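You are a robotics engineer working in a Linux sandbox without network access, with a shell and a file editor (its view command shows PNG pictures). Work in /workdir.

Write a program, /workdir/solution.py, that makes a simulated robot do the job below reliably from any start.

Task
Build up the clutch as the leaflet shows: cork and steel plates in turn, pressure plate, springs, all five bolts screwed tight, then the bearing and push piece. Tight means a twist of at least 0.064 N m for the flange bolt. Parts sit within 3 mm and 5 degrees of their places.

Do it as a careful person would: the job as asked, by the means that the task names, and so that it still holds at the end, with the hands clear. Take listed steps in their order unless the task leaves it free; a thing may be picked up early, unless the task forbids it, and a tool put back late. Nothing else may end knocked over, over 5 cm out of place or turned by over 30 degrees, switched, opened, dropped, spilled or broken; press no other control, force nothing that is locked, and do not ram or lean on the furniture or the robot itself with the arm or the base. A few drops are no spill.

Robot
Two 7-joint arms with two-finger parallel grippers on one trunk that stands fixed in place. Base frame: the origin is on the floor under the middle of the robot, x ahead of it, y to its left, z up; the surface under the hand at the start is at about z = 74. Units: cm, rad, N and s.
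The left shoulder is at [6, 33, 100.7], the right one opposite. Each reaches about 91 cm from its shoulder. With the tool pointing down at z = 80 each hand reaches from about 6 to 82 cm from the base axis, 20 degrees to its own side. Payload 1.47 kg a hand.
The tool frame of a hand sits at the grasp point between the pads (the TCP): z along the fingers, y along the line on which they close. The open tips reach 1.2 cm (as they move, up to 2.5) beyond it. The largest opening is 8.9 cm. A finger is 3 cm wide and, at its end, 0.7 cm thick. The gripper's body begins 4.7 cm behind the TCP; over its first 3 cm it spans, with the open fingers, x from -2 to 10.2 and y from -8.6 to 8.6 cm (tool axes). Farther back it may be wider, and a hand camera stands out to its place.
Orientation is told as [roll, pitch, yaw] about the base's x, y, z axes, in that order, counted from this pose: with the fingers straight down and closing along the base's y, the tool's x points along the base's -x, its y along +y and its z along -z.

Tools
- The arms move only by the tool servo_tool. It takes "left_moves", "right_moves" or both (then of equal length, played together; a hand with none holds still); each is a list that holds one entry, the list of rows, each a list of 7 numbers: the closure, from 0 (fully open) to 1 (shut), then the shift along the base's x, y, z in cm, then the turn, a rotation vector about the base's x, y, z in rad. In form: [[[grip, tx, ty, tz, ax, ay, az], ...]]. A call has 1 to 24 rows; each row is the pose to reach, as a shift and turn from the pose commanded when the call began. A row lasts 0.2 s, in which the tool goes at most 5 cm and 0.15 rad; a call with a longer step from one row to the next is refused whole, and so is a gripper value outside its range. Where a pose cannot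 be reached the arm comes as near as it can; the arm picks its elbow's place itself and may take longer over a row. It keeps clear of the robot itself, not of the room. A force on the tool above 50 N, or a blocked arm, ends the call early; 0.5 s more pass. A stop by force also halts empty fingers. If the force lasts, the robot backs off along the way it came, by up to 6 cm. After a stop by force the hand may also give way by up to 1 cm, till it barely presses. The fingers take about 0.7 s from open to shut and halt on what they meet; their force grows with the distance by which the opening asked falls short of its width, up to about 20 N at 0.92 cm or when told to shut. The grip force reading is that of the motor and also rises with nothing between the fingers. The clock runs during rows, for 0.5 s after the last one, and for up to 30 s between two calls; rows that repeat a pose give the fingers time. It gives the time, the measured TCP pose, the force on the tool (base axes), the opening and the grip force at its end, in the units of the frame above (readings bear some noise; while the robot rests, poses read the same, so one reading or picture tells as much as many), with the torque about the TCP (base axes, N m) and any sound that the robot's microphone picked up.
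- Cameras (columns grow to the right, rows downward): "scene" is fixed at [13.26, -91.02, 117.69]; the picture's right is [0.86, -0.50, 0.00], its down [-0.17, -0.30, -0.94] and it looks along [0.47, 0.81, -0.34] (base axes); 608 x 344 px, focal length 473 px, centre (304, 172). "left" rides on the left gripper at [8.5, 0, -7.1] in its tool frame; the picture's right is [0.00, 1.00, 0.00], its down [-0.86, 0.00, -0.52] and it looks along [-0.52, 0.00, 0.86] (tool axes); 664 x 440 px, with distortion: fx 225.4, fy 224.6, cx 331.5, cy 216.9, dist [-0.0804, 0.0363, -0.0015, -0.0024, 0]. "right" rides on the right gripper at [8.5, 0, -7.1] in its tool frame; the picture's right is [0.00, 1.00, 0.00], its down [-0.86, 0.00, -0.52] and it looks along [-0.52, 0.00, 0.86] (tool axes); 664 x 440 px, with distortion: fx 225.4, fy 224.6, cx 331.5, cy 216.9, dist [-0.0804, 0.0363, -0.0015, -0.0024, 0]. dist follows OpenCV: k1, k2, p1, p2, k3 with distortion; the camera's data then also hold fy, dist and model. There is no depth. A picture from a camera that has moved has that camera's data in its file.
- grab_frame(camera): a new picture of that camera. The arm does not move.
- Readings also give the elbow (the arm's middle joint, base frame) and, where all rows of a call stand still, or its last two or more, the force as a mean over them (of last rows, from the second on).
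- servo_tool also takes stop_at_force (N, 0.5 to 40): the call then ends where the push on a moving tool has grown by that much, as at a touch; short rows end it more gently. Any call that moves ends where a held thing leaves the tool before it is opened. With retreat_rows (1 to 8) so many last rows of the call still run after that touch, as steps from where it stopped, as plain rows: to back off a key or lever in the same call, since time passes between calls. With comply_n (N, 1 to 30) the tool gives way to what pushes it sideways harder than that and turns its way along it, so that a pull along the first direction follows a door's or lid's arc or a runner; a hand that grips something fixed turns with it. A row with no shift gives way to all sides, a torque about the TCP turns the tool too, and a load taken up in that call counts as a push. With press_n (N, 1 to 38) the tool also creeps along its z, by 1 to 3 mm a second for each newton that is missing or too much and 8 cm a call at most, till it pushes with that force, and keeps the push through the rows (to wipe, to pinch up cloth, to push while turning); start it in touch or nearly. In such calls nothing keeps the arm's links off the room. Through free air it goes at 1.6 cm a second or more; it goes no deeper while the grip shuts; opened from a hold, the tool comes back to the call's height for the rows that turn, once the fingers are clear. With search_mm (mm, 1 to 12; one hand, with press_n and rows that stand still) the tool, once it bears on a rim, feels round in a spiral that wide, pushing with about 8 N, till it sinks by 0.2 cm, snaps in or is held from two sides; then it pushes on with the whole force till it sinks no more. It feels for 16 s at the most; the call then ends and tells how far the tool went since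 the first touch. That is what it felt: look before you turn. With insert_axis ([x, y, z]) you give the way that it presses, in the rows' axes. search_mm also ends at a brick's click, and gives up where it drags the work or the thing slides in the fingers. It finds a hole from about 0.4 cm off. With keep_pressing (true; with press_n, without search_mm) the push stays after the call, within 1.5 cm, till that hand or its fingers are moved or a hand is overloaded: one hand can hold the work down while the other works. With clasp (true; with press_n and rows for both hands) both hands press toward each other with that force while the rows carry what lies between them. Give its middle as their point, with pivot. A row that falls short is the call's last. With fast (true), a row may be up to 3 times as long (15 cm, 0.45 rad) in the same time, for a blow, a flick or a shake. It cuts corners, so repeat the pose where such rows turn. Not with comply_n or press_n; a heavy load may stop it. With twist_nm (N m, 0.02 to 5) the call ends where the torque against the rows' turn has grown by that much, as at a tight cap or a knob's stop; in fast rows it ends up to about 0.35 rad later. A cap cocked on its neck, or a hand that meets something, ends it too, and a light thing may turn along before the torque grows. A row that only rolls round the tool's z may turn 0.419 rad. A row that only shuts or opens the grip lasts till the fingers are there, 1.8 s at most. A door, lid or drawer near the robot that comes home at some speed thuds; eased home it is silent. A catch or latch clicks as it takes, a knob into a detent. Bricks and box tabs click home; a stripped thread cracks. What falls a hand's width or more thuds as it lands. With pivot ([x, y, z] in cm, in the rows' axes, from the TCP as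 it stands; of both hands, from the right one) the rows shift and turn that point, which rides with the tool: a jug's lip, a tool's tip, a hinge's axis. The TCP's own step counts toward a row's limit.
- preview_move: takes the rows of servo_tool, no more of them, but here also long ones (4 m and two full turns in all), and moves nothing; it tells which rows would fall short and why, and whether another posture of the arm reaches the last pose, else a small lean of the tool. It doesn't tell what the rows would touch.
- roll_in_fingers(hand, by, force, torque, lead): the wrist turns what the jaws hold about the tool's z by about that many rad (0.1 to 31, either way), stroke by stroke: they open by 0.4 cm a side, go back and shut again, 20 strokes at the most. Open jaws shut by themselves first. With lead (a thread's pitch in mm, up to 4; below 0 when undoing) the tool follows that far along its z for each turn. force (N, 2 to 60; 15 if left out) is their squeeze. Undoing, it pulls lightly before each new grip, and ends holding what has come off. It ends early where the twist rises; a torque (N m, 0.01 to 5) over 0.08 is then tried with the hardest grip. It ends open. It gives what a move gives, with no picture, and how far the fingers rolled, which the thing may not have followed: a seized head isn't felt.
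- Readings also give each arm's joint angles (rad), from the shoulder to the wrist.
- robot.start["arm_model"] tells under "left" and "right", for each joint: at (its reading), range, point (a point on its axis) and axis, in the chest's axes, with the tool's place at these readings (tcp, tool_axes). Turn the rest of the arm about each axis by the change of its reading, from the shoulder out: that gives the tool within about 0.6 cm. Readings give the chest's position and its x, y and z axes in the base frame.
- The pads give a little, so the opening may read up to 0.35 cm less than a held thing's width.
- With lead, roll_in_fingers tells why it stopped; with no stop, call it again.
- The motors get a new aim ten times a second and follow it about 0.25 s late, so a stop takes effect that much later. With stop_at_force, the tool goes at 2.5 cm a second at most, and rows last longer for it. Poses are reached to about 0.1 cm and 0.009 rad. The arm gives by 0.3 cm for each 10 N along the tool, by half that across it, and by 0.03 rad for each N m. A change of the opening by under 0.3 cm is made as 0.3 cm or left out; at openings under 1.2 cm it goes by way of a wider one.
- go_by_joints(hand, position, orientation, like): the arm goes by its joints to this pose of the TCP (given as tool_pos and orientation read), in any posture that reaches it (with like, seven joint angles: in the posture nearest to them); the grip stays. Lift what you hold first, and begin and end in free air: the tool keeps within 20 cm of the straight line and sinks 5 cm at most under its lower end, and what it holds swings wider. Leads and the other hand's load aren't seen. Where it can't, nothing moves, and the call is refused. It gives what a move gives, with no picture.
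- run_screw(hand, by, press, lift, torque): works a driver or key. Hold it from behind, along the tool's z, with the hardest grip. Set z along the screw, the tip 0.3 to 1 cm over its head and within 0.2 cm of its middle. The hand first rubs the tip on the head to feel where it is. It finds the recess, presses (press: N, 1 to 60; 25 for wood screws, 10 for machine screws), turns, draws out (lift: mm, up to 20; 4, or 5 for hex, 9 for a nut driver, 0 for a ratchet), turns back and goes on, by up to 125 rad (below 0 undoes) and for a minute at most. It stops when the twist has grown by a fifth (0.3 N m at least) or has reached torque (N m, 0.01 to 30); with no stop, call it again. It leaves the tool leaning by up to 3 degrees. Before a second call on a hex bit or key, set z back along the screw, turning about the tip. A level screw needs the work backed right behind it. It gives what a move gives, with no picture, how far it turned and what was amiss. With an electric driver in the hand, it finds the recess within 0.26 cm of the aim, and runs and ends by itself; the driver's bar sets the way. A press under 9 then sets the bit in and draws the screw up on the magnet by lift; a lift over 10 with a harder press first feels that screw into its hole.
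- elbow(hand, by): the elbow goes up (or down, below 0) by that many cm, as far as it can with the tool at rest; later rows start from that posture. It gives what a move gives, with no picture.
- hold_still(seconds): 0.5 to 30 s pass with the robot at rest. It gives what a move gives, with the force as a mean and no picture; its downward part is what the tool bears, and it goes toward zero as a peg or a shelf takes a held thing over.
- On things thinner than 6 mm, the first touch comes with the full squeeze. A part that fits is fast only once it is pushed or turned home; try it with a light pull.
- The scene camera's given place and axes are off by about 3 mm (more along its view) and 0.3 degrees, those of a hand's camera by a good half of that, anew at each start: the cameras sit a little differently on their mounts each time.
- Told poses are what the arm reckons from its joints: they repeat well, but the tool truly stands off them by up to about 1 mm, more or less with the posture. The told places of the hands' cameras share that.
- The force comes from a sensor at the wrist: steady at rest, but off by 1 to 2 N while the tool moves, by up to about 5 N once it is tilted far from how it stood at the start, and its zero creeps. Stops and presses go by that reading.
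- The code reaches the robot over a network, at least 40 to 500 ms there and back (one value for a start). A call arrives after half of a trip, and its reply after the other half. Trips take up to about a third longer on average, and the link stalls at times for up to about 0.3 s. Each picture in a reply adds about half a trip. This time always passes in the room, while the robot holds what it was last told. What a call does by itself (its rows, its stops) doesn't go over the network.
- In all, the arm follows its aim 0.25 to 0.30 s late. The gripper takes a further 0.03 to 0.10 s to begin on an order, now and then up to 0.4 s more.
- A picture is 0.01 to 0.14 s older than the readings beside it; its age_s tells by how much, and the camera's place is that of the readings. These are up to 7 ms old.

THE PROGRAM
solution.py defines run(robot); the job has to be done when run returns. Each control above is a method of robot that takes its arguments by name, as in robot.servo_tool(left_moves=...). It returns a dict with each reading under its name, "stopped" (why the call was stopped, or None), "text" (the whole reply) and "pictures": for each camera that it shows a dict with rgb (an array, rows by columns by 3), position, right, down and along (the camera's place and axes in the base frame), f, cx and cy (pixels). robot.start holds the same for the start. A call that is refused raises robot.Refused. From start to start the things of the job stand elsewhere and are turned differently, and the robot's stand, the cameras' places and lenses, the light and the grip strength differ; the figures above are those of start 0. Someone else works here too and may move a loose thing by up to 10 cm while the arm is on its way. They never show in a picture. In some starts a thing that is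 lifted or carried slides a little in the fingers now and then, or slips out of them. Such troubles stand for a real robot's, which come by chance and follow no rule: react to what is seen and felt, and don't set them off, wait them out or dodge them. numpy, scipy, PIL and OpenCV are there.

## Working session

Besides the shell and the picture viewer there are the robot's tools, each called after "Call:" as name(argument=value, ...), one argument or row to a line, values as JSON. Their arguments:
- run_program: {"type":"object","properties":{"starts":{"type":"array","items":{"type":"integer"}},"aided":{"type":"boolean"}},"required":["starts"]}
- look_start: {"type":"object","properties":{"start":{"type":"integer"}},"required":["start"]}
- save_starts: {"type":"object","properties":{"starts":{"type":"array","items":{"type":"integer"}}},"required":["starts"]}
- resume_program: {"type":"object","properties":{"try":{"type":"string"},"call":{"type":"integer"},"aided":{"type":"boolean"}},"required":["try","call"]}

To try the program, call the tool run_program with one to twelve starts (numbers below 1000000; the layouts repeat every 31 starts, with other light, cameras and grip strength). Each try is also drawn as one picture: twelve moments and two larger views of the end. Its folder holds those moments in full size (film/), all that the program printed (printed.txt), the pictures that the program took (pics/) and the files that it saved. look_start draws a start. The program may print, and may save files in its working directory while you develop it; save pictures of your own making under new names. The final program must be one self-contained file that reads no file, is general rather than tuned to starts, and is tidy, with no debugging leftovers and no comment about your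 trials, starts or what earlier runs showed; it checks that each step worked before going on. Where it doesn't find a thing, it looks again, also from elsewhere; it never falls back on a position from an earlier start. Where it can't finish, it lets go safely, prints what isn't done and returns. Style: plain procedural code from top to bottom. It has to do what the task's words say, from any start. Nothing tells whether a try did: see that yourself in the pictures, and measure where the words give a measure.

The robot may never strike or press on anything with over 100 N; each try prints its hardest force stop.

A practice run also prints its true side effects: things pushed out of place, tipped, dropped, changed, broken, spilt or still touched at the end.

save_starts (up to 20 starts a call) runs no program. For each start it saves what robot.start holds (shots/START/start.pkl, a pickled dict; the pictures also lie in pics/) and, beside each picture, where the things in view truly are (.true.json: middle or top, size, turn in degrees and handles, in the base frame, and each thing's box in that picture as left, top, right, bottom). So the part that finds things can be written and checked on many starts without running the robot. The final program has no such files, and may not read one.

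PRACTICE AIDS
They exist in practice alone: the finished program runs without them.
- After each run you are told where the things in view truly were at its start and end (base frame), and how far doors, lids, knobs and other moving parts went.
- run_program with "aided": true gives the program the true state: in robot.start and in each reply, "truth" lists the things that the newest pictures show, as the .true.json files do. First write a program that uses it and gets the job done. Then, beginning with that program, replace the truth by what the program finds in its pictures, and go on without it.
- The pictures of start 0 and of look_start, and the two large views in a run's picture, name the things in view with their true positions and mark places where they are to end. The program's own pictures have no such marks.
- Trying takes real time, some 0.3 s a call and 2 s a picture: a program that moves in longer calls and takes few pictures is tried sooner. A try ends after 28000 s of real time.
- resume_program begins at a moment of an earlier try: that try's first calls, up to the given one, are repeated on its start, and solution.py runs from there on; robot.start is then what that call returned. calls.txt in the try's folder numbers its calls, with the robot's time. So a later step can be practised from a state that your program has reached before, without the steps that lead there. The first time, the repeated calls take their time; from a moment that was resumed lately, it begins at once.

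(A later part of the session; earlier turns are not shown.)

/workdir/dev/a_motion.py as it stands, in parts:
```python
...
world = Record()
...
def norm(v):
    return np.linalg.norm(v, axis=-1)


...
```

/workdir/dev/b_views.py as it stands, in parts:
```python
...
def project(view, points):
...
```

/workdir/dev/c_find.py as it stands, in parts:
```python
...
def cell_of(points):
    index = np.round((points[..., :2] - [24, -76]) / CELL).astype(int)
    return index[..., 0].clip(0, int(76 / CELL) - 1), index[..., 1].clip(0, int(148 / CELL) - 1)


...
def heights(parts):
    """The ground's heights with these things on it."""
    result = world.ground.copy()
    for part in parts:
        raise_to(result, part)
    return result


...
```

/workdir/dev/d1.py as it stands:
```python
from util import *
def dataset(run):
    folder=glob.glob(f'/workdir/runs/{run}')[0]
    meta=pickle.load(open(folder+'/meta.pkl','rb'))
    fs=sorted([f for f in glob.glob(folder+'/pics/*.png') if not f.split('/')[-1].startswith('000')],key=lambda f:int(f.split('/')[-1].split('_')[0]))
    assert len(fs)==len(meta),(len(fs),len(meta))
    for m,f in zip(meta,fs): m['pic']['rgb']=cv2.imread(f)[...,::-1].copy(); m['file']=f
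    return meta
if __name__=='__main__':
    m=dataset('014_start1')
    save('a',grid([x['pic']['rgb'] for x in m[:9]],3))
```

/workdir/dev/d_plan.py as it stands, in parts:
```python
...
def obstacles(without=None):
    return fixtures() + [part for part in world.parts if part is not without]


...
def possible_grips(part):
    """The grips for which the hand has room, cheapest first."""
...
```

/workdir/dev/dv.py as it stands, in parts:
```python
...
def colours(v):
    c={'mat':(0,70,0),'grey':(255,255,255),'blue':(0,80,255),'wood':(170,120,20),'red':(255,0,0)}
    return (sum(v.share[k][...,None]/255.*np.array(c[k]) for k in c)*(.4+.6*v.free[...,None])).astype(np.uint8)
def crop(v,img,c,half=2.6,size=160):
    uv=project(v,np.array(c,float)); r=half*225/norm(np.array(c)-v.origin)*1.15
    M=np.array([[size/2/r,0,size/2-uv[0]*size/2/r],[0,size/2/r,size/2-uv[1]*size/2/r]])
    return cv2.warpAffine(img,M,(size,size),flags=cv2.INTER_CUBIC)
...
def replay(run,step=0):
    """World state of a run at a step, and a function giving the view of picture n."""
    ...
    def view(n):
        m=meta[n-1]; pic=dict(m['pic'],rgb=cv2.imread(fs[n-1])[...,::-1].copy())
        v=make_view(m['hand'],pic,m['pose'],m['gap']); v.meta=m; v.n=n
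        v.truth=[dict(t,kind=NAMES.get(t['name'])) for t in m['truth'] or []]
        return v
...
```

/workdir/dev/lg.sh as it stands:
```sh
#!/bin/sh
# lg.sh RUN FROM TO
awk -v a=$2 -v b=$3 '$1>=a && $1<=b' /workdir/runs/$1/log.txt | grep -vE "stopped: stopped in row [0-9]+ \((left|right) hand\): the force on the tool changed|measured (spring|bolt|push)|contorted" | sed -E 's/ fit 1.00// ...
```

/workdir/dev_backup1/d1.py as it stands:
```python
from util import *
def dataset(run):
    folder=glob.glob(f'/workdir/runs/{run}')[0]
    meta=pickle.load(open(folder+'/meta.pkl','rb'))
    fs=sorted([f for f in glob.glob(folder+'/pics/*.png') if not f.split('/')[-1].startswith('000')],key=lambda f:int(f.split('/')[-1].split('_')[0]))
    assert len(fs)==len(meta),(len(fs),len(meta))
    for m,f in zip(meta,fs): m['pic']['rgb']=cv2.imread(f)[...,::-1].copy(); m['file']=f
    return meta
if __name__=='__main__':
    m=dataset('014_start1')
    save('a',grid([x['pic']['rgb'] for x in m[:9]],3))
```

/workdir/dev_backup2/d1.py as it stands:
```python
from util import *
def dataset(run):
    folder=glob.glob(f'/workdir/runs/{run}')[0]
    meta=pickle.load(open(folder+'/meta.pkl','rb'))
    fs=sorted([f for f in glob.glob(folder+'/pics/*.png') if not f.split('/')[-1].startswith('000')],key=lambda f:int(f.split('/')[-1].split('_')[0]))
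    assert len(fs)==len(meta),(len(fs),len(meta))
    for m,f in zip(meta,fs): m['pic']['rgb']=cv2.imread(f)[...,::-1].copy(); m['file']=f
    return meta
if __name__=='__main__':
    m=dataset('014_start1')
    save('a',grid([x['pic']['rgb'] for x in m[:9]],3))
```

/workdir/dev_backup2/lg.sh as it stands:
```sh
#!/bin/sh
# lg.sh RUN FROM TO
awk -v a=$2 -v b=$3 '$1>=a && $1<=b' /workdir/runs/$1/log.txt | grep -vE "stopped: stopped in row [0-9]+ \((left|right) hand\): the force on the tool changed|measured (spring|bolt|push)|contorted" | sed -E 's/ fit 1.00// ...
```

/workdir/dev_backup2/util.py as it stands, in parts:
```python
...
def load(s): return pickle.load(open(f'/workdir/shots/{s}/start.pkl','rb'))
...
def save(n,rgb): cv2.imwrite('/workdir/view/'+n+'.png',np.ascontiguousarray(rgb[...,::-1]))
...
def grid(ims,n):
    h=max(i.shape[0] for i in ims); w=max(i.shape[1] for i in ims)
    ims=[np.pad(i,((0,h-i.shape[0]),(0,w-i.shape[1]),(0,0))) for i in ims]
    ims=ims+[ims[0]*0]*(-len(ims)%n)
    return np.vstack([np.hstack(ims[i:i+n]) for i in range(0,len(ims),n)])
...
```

```bash
cd /workdir; dev/lg.sh 021_start17 0 260 190 | cut -c1-220 | head -60
```

```text
33 calibrate right [-0.09 -0.0 -0.19] [0.0 -0.03 0.05] [56.64 -9.97 74.0] 0.04 0.22 3
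46 calibrate left [0.08 0.1 -0.05] [0.32 0.03 0.01] [56.5 -9.97 74.0] -0.06 0.47 4
46 SURVEY pic 10 ste[53 -44] pla[72 -29] ste[46 -30] ste[75 -47] cor[44 25] cor[70 27] cor[70 11] cor[48 9] spr[59 1] spr[78 -16] spr[80 -46] spr[48 18] spr[48 7] bol[55 -21] pus[61 -19] bol
46 == STEP 0 cork
46 TRY cork [69.95 10.5 75.54] 0
57  hover cork [69.88 10.43 75.47] tilt 0 yaw 5 fit 0.85 pic 11 TRUTH [0.02 0.07 0.03] yaw -39 tilt 0
57  grip left fit lean 0.00 cost 0.0 open 3.1 rise 0.00 [70.08 15.88 77.52]
62  shut short 0.0 gap 2.04 of 1.8 [0.02 -0.02 0.0] [-0.1 -0.3 0.0]
65    stopped: stopped in row 6 (left hand): the held thing left the tool; the commanded pose is now the measured o
65 SETBACK the cork slipped out
88 SURVEY pic 17 pla[72 -29] ste[53 -44] ste[46 -30] ste[75 -47] cor[70 11] cor[70 27] cor[44 25] cor[48 9] spr[59 1] spr[78 -16] spr[48 18] spr[80 -46] spr[48 7] bol[55 -21] pus[61 -19] bol
88 TRY cork [43.59 24.53 75.52] 0
106  hover cork [43.5 24.39 75.49] tilt 0 yaw -3 fit 0.92 pic 18 TRUTH [0.0 0.11 0.01] yaw -49 tilt 0
106  grip left fit lean 0.00 cost 0.0 open 3.1 rise 0.00 [42.18 29.68 77.5]
110  shut short 0.0 gap 1.84 of 1.8 [0.07 -0.01 -0.03] [0.0 -0.1 0.1]
112   expected cork [43.49 24.42 79.03] tilt 0 yaw -3 pic 19 TRUTH [-0.09 0.08 0.07] yaw -50 tilt 0
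112   measured cork [43.38 24.38 79.04] tilt 0 yaw -5 fit 0.81 pic 19 TRUTH [0.02 0.12 0.06] yaw -50 tilt 0
117   expected cork [56.53 -9.93 84.2] tilt 0 yaw 0 pic 20 TRUTH [-0.03 0.13 0.1] yaw -45 tilt 0
117   measured cork [56.51 -9.91 84.2] tilt 0 yaw 0 fit 0.82 pic 20 TRUTH [-0.01 0.11 0.1] yaw -45 tilt 0
117   posts [0 1 3 4] [-0.04 -0.04 0.0]
117  seat left [54.95 -4.84 83.23] entry 82.88 lean 0.01 q7 1.1
122   lowered [0.01 -0.02 -0.07]
127  rim cork [56.6 -9.76 80.71] tilt 2 yaw 3 fit 0.53 pic 21 TRUTH [-0.1 -0.24 -2.61] yaw -45 tilt 0
127   brown 0.6
127 == STEP 1 steel
127 TRY steel [46.22 -30.05 75.41] 0
137  hover steel [46.19 -30.07 75.45] tilt 0 yaw 7 fit 0.90 pic 22 TRUTH [-0.09 0.07 0.05] yaw -52 tilt 0
137  grip right fit lean 0.00 cost 0.0 open 2.9 rise 0.00 [43.96 -25.49 77.52]
141  shut short 0.0 gap 1.6 of 1.6 [0.02 -0.0 -0.04] [0.1 0.2 0.7]
143   expected steel [46.22 -30.03 79.03] tilt 0 yaw 7 pic 23 TRUTH [0.18 0.23 -0.03] yaw -49 tilt 0
143   measured steel [46.45 -29.8 79.02] tilt 0 yaw 11 fit 0.91 pic 23 TRUTH [-0.05 0.0 -0.02] yaw -49 tilt 0
146   expected steel [56.54 -9.93 84.1] tilt 0 yaw 0 pic 24 TRUTH [-0.04 0.03 0.0] yaw -60 tilt 0
146   measured steel [56.55 -9.9 84.13] tilt 0 yaw 0 fit 0.90 pic 24 TRUTH [-0.05 -0.0 -0.03] yaw -60 tilt 0
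146   posts [0 1 3 4] [-0.01 -0.02 0.0]
146  seat right [55.06 -5.26 83.24] entry 82.8 lean 0.01 q7 0.3
150   lowered [0.03 -0.04 0.01]
154  rim steel [56.5 -9.56 80.58] tilt 3 yaw 0 fit 0.50 pic 25 TRUTH [0.0 -0.44 -2.18] yaw -60 tilt 0
154   brown 0.0
154 == STEP 2 cork
154 TRY cork [70.24 26.51 75.61] 0
161  hover cork [70.15 26.41 75.45] tilt 0 yaw -12 fit 0.91 pic 26 TRUTH [0.05 0.09 0.05] yaw -13 tilt 0
161  grip left fit lean 0.00 cost 0.0 open 3.1 rise 0.00 [69.96 31.85 77.48]
167  shut short 0.0 gap 1.92 of 1.8 [0.0 -0.03 -0.04] [-0.2 -0.2 0.3]
169   expected cork [70.15 26.44 78.98] tilt 0 yaw -12 pic 27 TRUTH [-0.15 0.06 0.02] yaw -15 tilt 0
169   measured cork [70.01 26.39 78.99] tilt 0 yaw -14 fit 0.77 pic 27 TRUTH [-0.01 0.11 0.01] yaw -15 tilt 0
173   expected cork [56.61 -9.98 84.21] tilt 0 yaw 0 pic 28 TRUTH [-0.11 0.08 0.09] yaw 0 tilt 1
173   measured cork [56.57 -10.0 84.18] tilt 0 yaw 0 fit 0.83 pic 28 TRUTH [-0.07 0.1 0.12] yaw 0 tilt 1
173   posts [0 1 3 4] [-0.02 -0.04 0.0]
173  seat left [55.17 -4.72 83.22] entry 82.9 lean 0.00 q7 0.9
177   lowered [-0.03 -0.04 -0.08]
182  rim cork [56.4 -9.87 80.71] tilt 0 yaw 1 fit 0.52 pic 29 TRUTH [0.1 -0.03 -2.11] yaw 0 tilt 0
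182   brown 0.79
182 == STEP 3 steel
182 TRY steel [53.4 -44.35 75.51] 0
188  hover steel [53.31 -44.38 75.4] tilt 0 yaw 0 fit 0.91 pic 30 TRUTH [-0.01 -0.02 0.1] yaw -30 tilt 0
188  grip right fit lean 0.00 cost 0.0 open 2.9 rise 0.00 [55.86 -48.8 77.51]
193  shut short 0.0 gap 1.56 of 1.6 [0.04 -0.02 -0.03] [-0.1 0.0 0.0]
194   expected steel [53.32 -44.35 78.95] tilt 0 yaw 0 pic 31 TRUTH [-0.02 -0.05 0.05] yaw -30 tilt 0
194   measured steel [53.37 -44.4 78.97] tilt 0 yaw 0 fit 0.91 pic 31 TRUTH [-0.07 -0.0 0.03] yaw -30 tilt 0
198   expected steel [56.58 -9.96 84.15] tilt 0 yaw 30 pic 32 TRUTH [-0.08 -0.04 0.05] yaw 0 tilt 0
```

```bash
cd /workdir; grep -E "SURVEY" runs/021_start17/log.txt | head -4 | sed 's/, / /g' | cut -c1-330; dev/lg.sh 021_start17 260 480 170 | grep -vE "expected|measured|posts|lowered|brown| rim | seat " | head -50; cat dev/pics.py
```

```text
46 SURVEY pic 10 ste[53 -44] pla[72 -29] ste[46 -30] ste[75 -47] cor[44 25] cor[70 27] cor[70 11] cor[48 9] spr[59 1] spr[78 -16] spr[80 -46] spr[48 18] spr[48 7] bol[55 -21] pus[61 -19] bol[45 -5] bol[43 -16] bol[69 -2] bol[89 -35] bea[91 13] bea[89 -30] bea[45 19] MISSING []
88 SURVEY pic 17 pla[72 -29] ste[53 -44] ste[46 -30] ste[75 -47] cor[70 11] cor[70 27] cor[44 25] cor[48 9] spr[59 1] spr[78 -16] spr[48 18] spr[80 -46] spr[48 7] bol[55 -21] pus[61 -19] bol[69 -2] bol[89 -35] bol[43 -16] bol[45 -5] bea[45 14] bea[45 4] MISSING []
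246 SURVEY pic 42 pla[72 -29] ste[75 -47] cor[70 11] cor[48 9] spr[48 18] spr[59 1] spr[80 -46] spr[78 -16] spr[48 7] bol[45 -5] bol[55 -21] pus[61 -19] bol[69 -2] bol[43 -16] bea[90 13] bol[91 -31] MISSING []
442 SURVEY pic 67 spr[41 0] spr[59 1] spr[48 18] spr[78 -16] spr[48 7] bol[55 -21] pus[61 -19] bol[43 -16] bol[69 -2] bol[45 -5] bol[88 -35] MISSING ['bearing']
261  shut short 0.0 gap 2.0 of 1.8 [-0.07 0.04 0.01] [-0.2 -0.3 0.7]
280 == STEP 5 steel
280 TRY steel [75.32 -46.54 75.48] 0
290  seen spring [80.02 -45.73 77.17] tilt 0 yaw 0 fit 0.90 pic 48 TRUTH [-0.12 -0.07 0.03] yaw 48 tilt 0
294    last view 4.82 0.87
294  hover spring [80.02 -45.74 77.17] tilt 0 yaw 0 fit 0.91 pic 49 TRUTH [-0.12 -0.06 0.03] yaw 48 tilt 0
294  grip right fit lean 0.20 cost 0.5 open 2.8 rise 0.00 [79.66 -45.38 80.35]
302  shut short 0.0 gap 1.56 of 1.5 [0.06 0.07 0.14] [1.0 0.0 1.6]
310    HEARD ['heard: thud']
311    HEARD ['heard: thud']
314    HEARD ['heard: thud']
316  set down spring [40.72 0.05 75.6] [-0.0 0.0 1.0]
316 TRY steel [75.32 -46.54 75.48] 0
320  hover steel [75.27 -46.53 75.44] tilt 0 yaw -14 fit 0.85 pic 50 TRUTH [-0.07 -0.07 0.06] yaw -45 tilt 0
320  grip right fit lean 0.00 cost 0.0 open 2.9 rise 0.00 [74.04 -51.48 77.53]
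325  shut short 0.0 gap 1.56 of 1.6 [0.04 0.03 0.03] [0.6 0.1 1.3]
342 == STEP 6 cork
342 TRY cork [69.95 10.57 75.54] 1
346    REFUSED go_by_joints left [70.14 5.12 101.49]
351    fell short left [70.14 5.12 79.57] [68.41 6.85 101.5] [0.41 0.97 0.07 0.44 -0.13 1.72 -2.62]
361  hover cork [69.99 10.55 75.51] tilt 0 yaw 4 fit 0.79 pic 54 TRUTH [-0.09 0.05 -0.01] yaw -41 tilt 0
361  grip left fit lean 0.00 cost 0.0 open 3.1 rise 0.00 [70.17 5.1 77.57]
365  shut short 0.0 gap 2.0 of 1.8 [0.04 -0.02 0.06] [-0.1 -0.1 -0.2]
383 == STEP 7 plate
383 TRY plate [71.58 -28.95 75.53] 0
390  hover plate [71.58 -28.98 75.54] tilt 0 yaw 17 fit 0.91 pic 58 TRUTH [-0.08 -0.02 0.06] yaw -73 tilt 0
390  grip right fit lean 0.00 cost 0.0 open 4.4 rise 0.00 [71.58 -28.98 78.75]
395  shut short 0.0 gap 3.08 of 3.1 [0.03 -0.0 -0.02] [-0.6 0.1 0.5]
408   feel [-0.05 -0.04] depth 2.24 [0.1 0.0 -1.9]
418   top plate [-0.0 -0.02 -0.06]
420 == STEP 8 spring
442 SURVEY pic 67 spr[41 0] spr[59 1] spr[48 18] spr[78 -16] spr[48 7] bol[55 -21] pus[61 -19] bol[43 -16] bol[69 -2] bol[45 -5] bol[88 -35] MISSING ['bearing']
442 TRY spring [41.02 0.03 75.6] 0
466  seen spring [40.98 0.06 75.6] tilt 0 yaw 0 fit 0.90 pic 69 TRUTH [-0.08 -0.06 0.0] yaw -77 tilt 0
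469    last view 4.5 0.87
469  hover spring [40.98 0.05 75.6] tilt 0 yaw 0 fit 0.92 pic 70 TRUTH [-0.08 -0.05 0.0] yaw -77 tilt 0
469  grip right fit lean 0.00 cost 0.0 open 2.8 rise 0.00 [40.98 0.05 78.83]
475  shut short 0.0 gap 1.48 of 1.5 [-0.02 -0.02 0.04] [-0.3 -0.2 0.0]
"""pics.py RUN n1 n2 ... : zoomed crops of the program's pictures (round the fingers), or full with -f"""
import sys
from d1 import *
full='-f' in sys.argv; a=[x for x in sys.argv[1:] if x!='-f']
folder=glob.glob(f'/workdir/runs/{a[0]}*')[0]
fs=sorted([f for f in glob.glob(folder+'/pics/*.png') if not f.split('/')[-1].startswith('000')],key=lambda f:int(f.split('/')[-1].split('_')[0]))
n=len(pickle.load(open(folder+'/meta.pkl','rb'))); fs=fs[len(fs)-n:]
ims=[]
for k in a[1:]:
    im=cv2.imread(fs[int(k)-1])[...,::-1]
    im=im.copy() if full else up(im[110:330,222:442],1.8)
    cv2.putText(im,k,(5,20),0,.7,(255,255,0),2); ims.append(im)
save('a',grid(ims,2 if full else 4))
```

```bash
cd /workdir; dev/lg.sh 021_start17 198 262 170 | grep -vE "expected|measured|posts|lowered|brown| rim | seat " ; cd dev; cat > z.py <<'E'
"""z.py RUN x y z half pic... : crops round a place (rgb and colour classes)"""
from dv import *
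import sys
run=sys.argv[1]; c=np.array(list(map(float,sys.argv[2:5]))); half=float(sys.argv[5]); view=replay(run,0); ims=[]
col='-c' in sys.argv
for n in [a for a in sys.argv[6:] if a!='-c']:
    a,b=(n.split('-')*2)[:2]
    for k in range(int(a),int(b)+1):
        v=view(k); uv=project(v,c)
        if not(20<uv[0]<644 and 10<uv[1]<360) or (a!=b and norm(c-v.origin)>42): continue
        im=crop(v,v.rgb,c,half,240); im=np.clip(im*(110/max(im.mean(),40)),0,255).astype(np.uint8); cv2.putText(im,str(k),(3,16),0,.6,(255,255,0),2); ims.append(im)
        if col: ims.append(crop(v,colours(v),c,half,240))
save('a',grid(ims[:24],6 if len(ims)>4 else len(ims)))
E
python z.py 021_start17 45 3.7 76 5 1-47
```

```text
208 == STEP 4 cork
208 TRY cork [47.67 9.05 75.45] 0
220    not found; saw [] pic 35
220 SETBACK the bearing is not where it was
246 SURVEY pic 42 pla[72 -29] ste[75 -47] cor[70 11] cor[48 9] spr[48 18] spr[59 1] spr[80 -46] spr[78 -16] spr[48 7] bol[45 -5] bol[55 -21] pus[61 -19] bol[69 -2] bol[43
246 TRY cork [47.68 9.03 75.48] 0
256  hover cork [47.63 8.98 75.51] tilt 0 yaw 15 fit 0.86 pic 43 TRUTH [-0.03 0.02 -0.01] yaw -75 tilt 0
256  grip right fit lean 0.00 cost 0.0 open 3.1 rise 0.00 [46.31 14.27 77.53]
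261  shut short 0.0 gap 2.0 of 1.8 [-0.07 0.04 0.01] [-0.2 -0.3 0.7]
```

View /workdir/view/a.png

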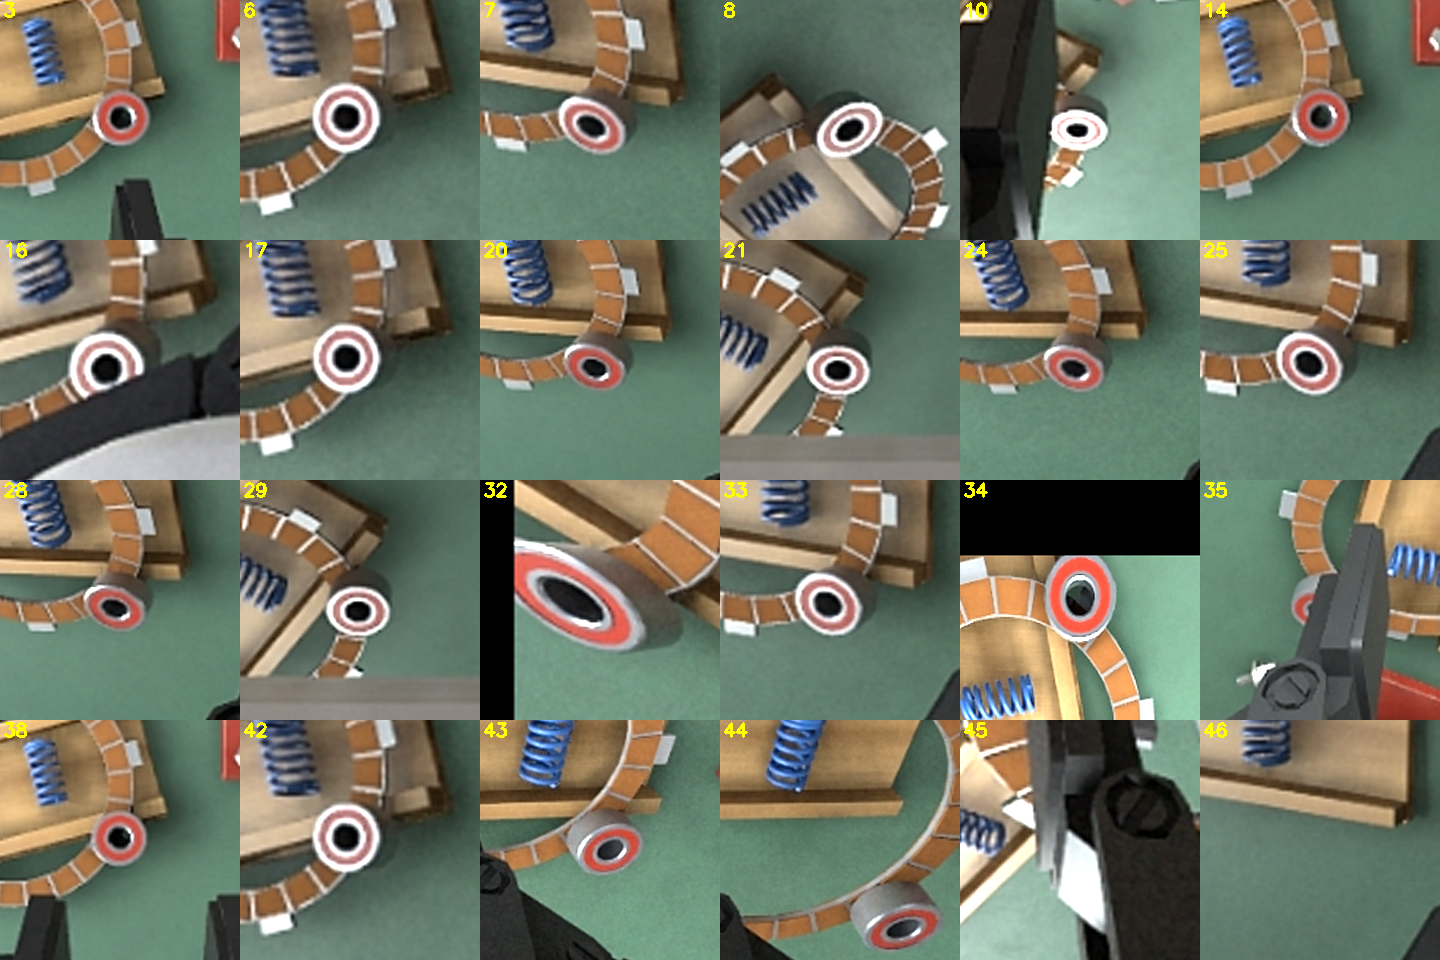

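```bash
cd /workdir; grep -E "SETBACK|TRY|not found|hover|seen|set down|SURVEY|grip|STEP" runs/021_start14/log.txt | sed -n '/STEP 12/,$p' | sed -E 's/, / /g; s/ +/ /g' | cut -c1-200 | head -24; echo; grep -E "SETBACK|TRY|not found|hover|seen|set down|SURVEY|grip|STEP" runs/021_start6/log.txt | sed -n '/STEP 17/,$p' | sed -E 's/, / /g; s/ +/ /g' | cut -c1-200 | head -30
```

```text
682 == STEP 12 spring
682 TRY spring [76.13 2.64 74.68] 0
697 seen spring [76.15 2.61 74.74] tilt 89 yaw 0 fit 0.89 pic 95 TRUTH [0.15 0.09 -0.04] yaw 5 tilt 90
714 not found; saw [] pic 97
714 SETBACK the bearing is not where it was
738 SURVEY pic 103 spr[76 3] bol[86 -37] bol[69 -2] bol[47 -4] pus[81 17] bol[69 -6] bol[69 -18] pus[77 -14] bea[86 -31] MISSING []
738 TRY spring [76.12 2.76 74.81] 1
753 seen spring [76.18 2.62 74.75] tilt 89 yaw 0 fit 0.87 pic 105 TRUTH [0.12 0.08 -0.05] yaw 5 tilt 90
763 seen bolt [68.89 -2.03 75.5] tilt 0 yaw 0 fit 0.77 pic 107 TRUTH [0.11 0.03 -0.0] yaw -90 tilt 0
768 hover bolt [68.88 -2.03 75.5] tilt 0 yaw 0 fit 0.80 pic 108 TRUTH [0.12 0.03 -0.0] yaw -90 tilt 0
768 grip left fit lean 0.20 cost 0.5 open 2.5 rise 0.00 [68.88 -1.53 78.33]
789 set down bolt [41.75 0.21 74.88] [0.39 0.71 0.59]
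789 TRY spring [76.18 2.62 74.75] 2
798 seen spring [76.2 2.64 74.75] tilt 89 yaw 0 fit 0.90 pic 110 TRUTH [0.1 0.06 -0.05] yaw 5 tilt 90
798 SETBACK there is no room to grip the spring
827 SURVEY pic 117 spr[76 3] bol[47 -4] bol[69 -6] bol[86 -37] pus[77 -14] bea[81 17] bol[69 -18] bol[42 1] bea[93 12] bea[92 -32] MISSING []
827 TRY spring [76.13 2.64 74.65] 3
850 seen spring [76.16 2.6 74.74] tilt 89 yaw 0 fit 0.89 pic 119 TRUTH [0.14 0.1 -0.04] yaw 5 tilt 90
850 SETBACK there is no room to grip the spring
877 SURVEY pic 125 spr[76 3] bol[86 -37] bol[42 1] bol[69 -18] bol[47 -4] pus[77 -14] bea[81 17] bol[69 -6] MISSING []
877 TRY spring [76.14 2.63 74.63] 4
900 seen spring [76.17 2.63 74.76] tilt 89 yaw 0 fit 0.88 pic 127 TRUTH [0.13 0.07 -0.06] yaw 5 tilt 90
900 SETBACK there is no room to grip the spring
930 SURVEY pic 134 spr[76 3] bol[86 -37] bol[69 -6] bol[47 -4] bol[42 1] bea[81 17] pus[77 -14] bol[69 -18] pus[88 -32] bol[88 11] MISSING []

1629 == STEP 17 bolt
1629 TRY bolt [84.95 -28.36 75.15] 0
1641 not found; saw [] pic 141
1641 SETBACK the bolt is not where it was
1670 SURVEY pic 148 bol[95 -30] pus[77 -4] bea[49 30] bea[92 -21] MISSING []
1670 TRY bolt [95.05 -29.63 74.98] 0
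1692 seen bolt [94.92 -29.79 75.07] tilt 107 yaw 0 fit 0.59 pic 150 
1692 SETBACK there is no room to grip the bolt
1720 SURVEY pic 156 pus[77 -4] bea[49 29] bea[50 30] bea[86 22] bol[87 -20] bea[49 44] bea[81 20] bea[81 -17] MISSING []
1720 TRY bolt [87.16 -19.92 75.95] 0
1738 not found; saw [] pic 158
1738 SETBACK the bolt is not where it was
1763 SURVEY pic 164 bol[95 -30] pus[77 -4] bea[50 31] bea[92 -20] MISSING []
1763 TRY bolt [95.17 -29.65 74.98] 1
1784 seen bolt [94.76 -29.78 75.26] tilt 108 yaw 0 fit 0.59 pic 166 
1784 SETBACK there is no room to grip the bolt
1810 SURVEY pic 172 bol[95 -30] pus[77 -4] bea[49 29] bea[50 30] bea[91 23] bea[90 -20] MISSING []
1810 TRY bolt [95.12 -29.61 75.19] 2
1834 seen bolt [94.83 -29.78 75.2] tilt 107 yaw 0 fit 0.58 pic 174 
1834 SETBACK there is no room to grip the bolt
1862 SURVEY pic 180 pus[77 -4] bea[49 30] bea[50 31] bol[87 22] bea[81 -17] bea[81 19] MISSING []
1862 TRY bolt [86.76 22.49 76.86] 0
1874 not found; saw [] pic 182
1874 SETBACK the bolt is not where it was
1908 SURVEY pic 190 bol[95 -30] pus[77 -4] bea[49 29] bea[93 -20] MISSING []
1908 TRY bolt [95.02 -29.62 75.01] 3
1923 seen bolt [94.96 -29.78 75.12] tilt 107 yaw 0 fit 0.60 pic 192 
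1923 SETBACK there is no room to grip the bolt
1950 SURVEY pic 198 pus[77 -4] bea[49 29] bea[50 30] bea[88 -20] bol[88 22] bea[81 20] MISSING []
1950 TRY bolt [87.86 22.47 76.58] 1
```

```bash
cd /workdir; grep -E "SURVEY" runs/021_start6/log.txt | sed 's/, / /g' | grep -oE "^[0-9]+ SURVEY pic [0-9]+|bol\[(8|9)[0-9] -[23][0-9]\]" | tr '\n' ' '; cd dev; python z.py 021_start6 90 -29 75 9 2-10 128-150; grep -n -iE "moved|someone" ../runs/021_start6/printed.txt ../runs/021_start6/calls.txt | head
```

```text
47 SURVEY pic 10 bol[85 -28] bol[90 -20] 138 SURVEY pic 24 bol[85 -28] bol[87 -20] 198 SURVEY pic 34 bol[85 -28] 255 SURVEY pic 45 bol[85 -28] 311 SURVEY pic 55 bol[85 -28] 400 SURVEY pic 70 bol[85 -28] 458 SURVEY pic 79 bol[85 -28] 1420 SURVEY pic 134 bol[85 -28] 1670 SURVEY pic 148 bol[95 -30] 1720 SURVEY pic 156 bol[87 -20] 1763 SURVEY pic 164 bol[95 -30] 1810 SURVEY pic 172 bol[95 -30] 1862 SURVEY pic 180 1908 SURVEY pic 190 bol[95 -30] 1950 SURVEY pic 198 1988 SURVEY pic 206 2045 SURVEY pic 216 bol[94 -30] 2086 SURVEY pic 224 2130 SURVEY pic 233 bol[95 -30] ../runs/021_start6/printed.txt:15:Setback: the bolt has moved
```

View /workdir/view/a.png

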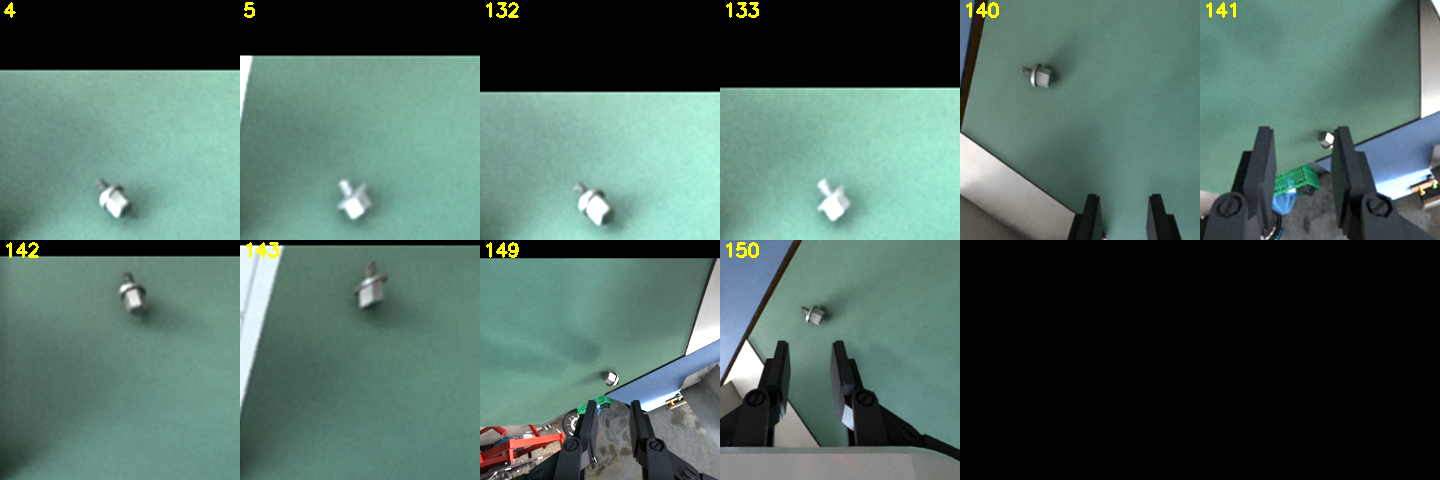

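```bash
cd /workdir/dev; python z.py 021_start14 76.2 2.6 75 6 94 95 104 105 118 119; cat > t31.py <<'E'
from dv import *
import collections
view=replay('021_start14',12); world.readings=dict(load(14))
sp=[p for p in world.parts if p.kind=='spring'][0]; print(sp.centre,sp.axis)
sp.centre=np.array([76.2,2.64,74.75])
G=possible_grips(sp); print(len(G),[(g.use,round(g.cost,1)) for g in G[:10]])
T=heights(obstacles(sp)); x,y=cell_of(sp.centre)
print(np.round(T[x-12:x+22:2,y-16:y+16:1]-74,0).astype(int))
E
python t31.py
```

```text
[76.13  2.64 74.68] [-0.1   1.    0.02]
0 []
[[1 1 1 1 1 1 1 0 0 0 0 0 0 0 0 0 0 0 0 0 0 0 0 0 0 0 0 0 0 0 0 0]
 [1 1 1 1 1 1 1 1 1 1 1 1 1 1 1 1 1 1 1 1 1 1 1 1 1 1 1 1 1 1 1 1]
 [1 1 1 1 1 1 1 1 1 1 1 1 1 1 1 1 1 1 1 1 1 1 1 1 1 1 1 1 1 1 1 1]
 [1 1 1 1 1 1 1 1 1 1 1 0 0 0 0 1 1 1 1 0 0 0 0 0 0 0 0 0 0 0 0 0]
 [1 1 1 1 1 1 1 1 1 0 0 0 0 0 0 0 0 0 0 0 0 0 0 0 0 0 0 0 0 0 0 0]
 [1 1 1 1 1 1 1 0 0 0 0 0 0 0 0 0 0 0 0 0 0 0 0 0 0 0 0 0 0 0 0 0]
 [1 1 1 1 1 1 0 0 0 0 0 0 0 0 0 0 0 0 0 0 0 0 0 0 0 0 0 0 0 0 0 0]
 [1 1 1 1 1 1 0 0 0 0 0 0 0 0 0 0 0 0 0 0 0 0 0 0 0 0 0 0 0 0 0 0]
 [1 1 1 1 1 1 1 0 0 0 0 0 0 0 0 0 0 0 0 0 0 0 0 0 0 0 0 0 0 0 0 0]
 [1 1 1 1 1 1 0 0 0 0 0 0 0 0 0 0 0 0 0 0 0 0 0 0 0 0 0 0 0 0 0 0]
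 [1 1 1 1 1 0 0 0 0 0 0 0 0 0 0 0 0 0 0 0 0 0 0 0 0 0 0 0 0 0 0 0]
 [0 0 0 0 0 0 0 0 0 0 0 0 0 0 0 0 0 0 0 0 0 0 0 0 0 0 0 0 0 0 0 0]
 [0 0 0 0 0 0 0 0 0 0 0 0 0 0 0 0 0 0 0 0 0 0 0 0 0 0 0 0 0 0 0 0]
 [0 0 0 0 0 0 0 0 0 0 0 0 0 0 0 0 0 0 0 0 0 0 0 0 0 0 0 0 0 0 0 0]
 [0 0 0 0 0 0 0 0 0 0 0 0 0 0 0 0 0 0 0 0 0 0 0 0 0 0 0 0 0 0 0 0]
 [0 0 0 0 0 0 0 0 0 0 0 0 0 0 0 0 0 0 0 0 0 0 0 0 0 0 0 0 0 0 0 0]
 [2 2 2 2 2 2 2 2 2 2 2 2 2 2 2 2 2 2 2 2 2 2 2 2 2 2 2 2 2 2 2 2]]
```

View /workdir/view/a.png

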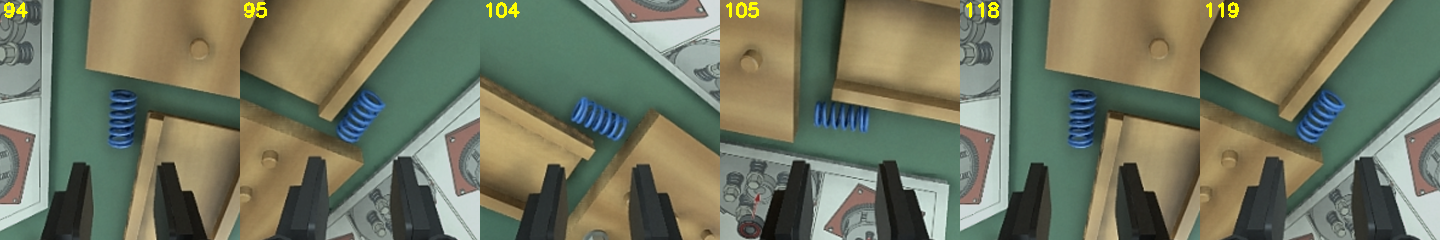

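```bash
cd /workdir; L() { awk -v a=$2 -v b=$3 '$1>=a && $1<=b' runs/$1/log.txt | grep -v "the force on the tool changed" | sed -E 's/, / /g; s/ +/ /g; s/ fit 1.00//' | cut -c1-150; echo; }; L 021_start21 1345 1403; L 021_start7 1125 1374 | awk '!/feel/ || n++<14' ; L 021_start23 1377 1465
```

```text
1356 seen bolt [62.87 -24.75 74.8] tilt 54 yaw 0 fit 0.81 pic 168 
1365 last view 2.84 0.75
1365 hover bolt [62.86 -24.74 74.8] tilt 53 yaw 0 fit 0.82 pic 169 
1365 grip right fit lean 0.40 cost 2.1 open 2.5 rise 0.00 [63.17 -24.07 77.8]
1372 shut short 0.12 gap 1.25 of 1.2 [0.09 0.0 0.21] [0.9 -0.2 2.0]
1380 expected bolt [58.06 -24.44 86.44] tilt 0 yaw 119 pic 170 
1380 measured bolt [57.44 -24.53 86.85] tilt 15 yaw 119 fit 0.71 pic 170 
1382 posts [1 4] [0.01 0.05 0.0]
1382 seat right [59.15 -11.44 86.0] entry 86.45 lean 0.27 q7 -0.1
1386 rim 0.02
1394 feel [0.06 -0.05] depth 0.52 [2.6 1.2 0.9]
1402 top bolt [0.03 0.0 -0.63]
1403 SETBACK the bolt is not in its seat

1132 seen bolt [66.02 6.5 74.88] tilt 53 yaw 0 fit 0.77 pic 106 
1136 last view 2.82 0.79
1136 hover bolt [66.03 6.5 74.85] tilt 53 yaw 0 fit 0.81 pic 107 
1136 grip left fit lean 0.40 cost 2.1 open 2.5 rise 0.00 [65.3 6.44 77.85]
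1141 shut short 0.0 gap 1.36 of 1.2 [0.03 0.03 0.03] [-0.1 -0.2 -0.9]
1147 expected bolt [54.35 11.78 86.51] tilt 0 yaw 0 pic 108 
1147 measured bolt [54.23 11.81 86.61] tilt 5 yaw 0 fit 0.69 pic 108 
1149 posts [2 3 4] [-0.01 0.02 0.0]
1149 seat left [55.89 2.5 85.78] entry 86.23 lean 0.43 q7 0.8
1153 rim 0.09
1160 feel [-0.23 0.07] depth 0.0 [-0.2 -0.3 -0.1]
1165 feel [-0.24 -0.03] depth 0.06 [-0.3 -0.5 -0.1]
1172 feel [-0.03 0.07] depth 0.1 [0.7 -1.5 -0.5]
1179 feel [-0.39 0.01] depth 0.03 [-0.2 -0.4 -0.6]
1186 feel [-0.05 0.06] depth 0.12 [0.2 -1.5 -0.8]
1193 feel [-0.34 0.14] depth 0.03 [0.3 -0.6 -0.3]
1200 feel [-0.16 -0.11] depth 0.07 [-0.4 0.0 -0.5]
1205 feel [-0.31 -0.15] depth 0.03 [0.2 -0.8 -0.1]
1212 feel [-0.02 -0.02] depth 0.18 [-0.1 -3.0 -0.3]
1217 feel [-0.45 -0.03] depth 0.05 [-0.2 -0.8 -0.5]
1222 expected bolt [51.68 8.22 86.55] tilt 0 yaw -40 pic 110 
1222 measured bolt [51.28 8.54 86.88] tilt 1 yaw -40 fit 0.61 pic 110 
1224 posts [2 3 4] [-0.01 0.01 0.0]
1224 seat left [55.68 0.58 85.78] entry 86.23 lean 0.43 q7 0.0
1228 rim 0.08
1233 feel [-0.21 -0.03] depth 0.0 [-0.7 -0.4 -0.3]
1240 feel [-0.31 -0.0] depth 0.05 [-0.5 -0.6 -0.5]
1247 feel [-0.23 0.1] depth 0.04 [-0.3 -0.4 -0.1]
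1254 feel [0.05 -0.02] depth 0.15 [0.6 -0.7 -0.4]
1297 expected bolt [49.16 6.14 86.44] tilt 0 yaw -40 pic 112 
1297 measured bolt [48.8 6.4 86.7] tilt 11 yaw -40 fit 0.62 pic 112 
1300 posts [2 3 4] [0.01 0.04 0.0]
1300 seat left [55.67 0.63 85.94] entry 86.39 lean 0.23 q7 0.0
1308 rim -0.47
1374 SETBACK the bolt does not go in

1382 contorted left [1.67 -0.51 -0.8 2.37 -0.98 0.99 1.37] [0.68 -0.2 0.0 2.53 -0.76 0.5 1.31]
1389 contorted right [0.95 -1.19 -0.81 2.41 -0.75 1.73 -1.11] [-0.38 -0.63 0.0 2.59 -0.0 1.18 -1.93]
1400 seen bolt [46.76 -22.09 74.91] tilt 108 yaw 0 fit 0.80 pic 125 
1404 last view 2.7 0.52
1404 hover bolt [46.76 -22.11 74.94] tilt 108 yaw 0 fit 0.70 pic 126 
1404 grip right pass lean 0.00 cost 0.3 open 1.9 rise 0.16 [46.41 -24.02 77.42]
1408 shut short 0.0 gap 0.56 of 0.6 [-0.02 0.03 0.03] [0.7 0.1 0.5]
1414 expected bolt [40.99 -0.0 90.01] tilt 53 yaw 10 pic 127 
1414 measured bolt [41.04 -0.1 90.31] tilt 45 yaw 10 fit 0.79 pic 127 
1422 pass short 0.0 [0.01 0.11 -0.07] gap 1.25 [0.5 1.5 0.4]
1430 expected bolt [49.36 -8.84 86.54] tilt 0 yaw 140 pic 128 
1430 measured bolt [49.45 -8.9 86.53] tilt 0 yaw 140 fit 0.80 pic 128 
1433 posts [3 4] [-0.02 -0.03 0.0]
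1433 seat left [54.19 -16.62 86.27] entry 86.72 lean 0.02 q7 0.2
1440 rim -0.15
1448 feel [-0.0 0.02] depth -0.39 [-0.5 -0.4 0.8]
1453 feel [-0.12 0.0] depth -0.38 [-0.7 -0.2 0.9]
1458 feel [0.18 -0.01] depth -0.01 [2.6 -3.8 0.3]
1465 SETBACK the bolt slipped out
```

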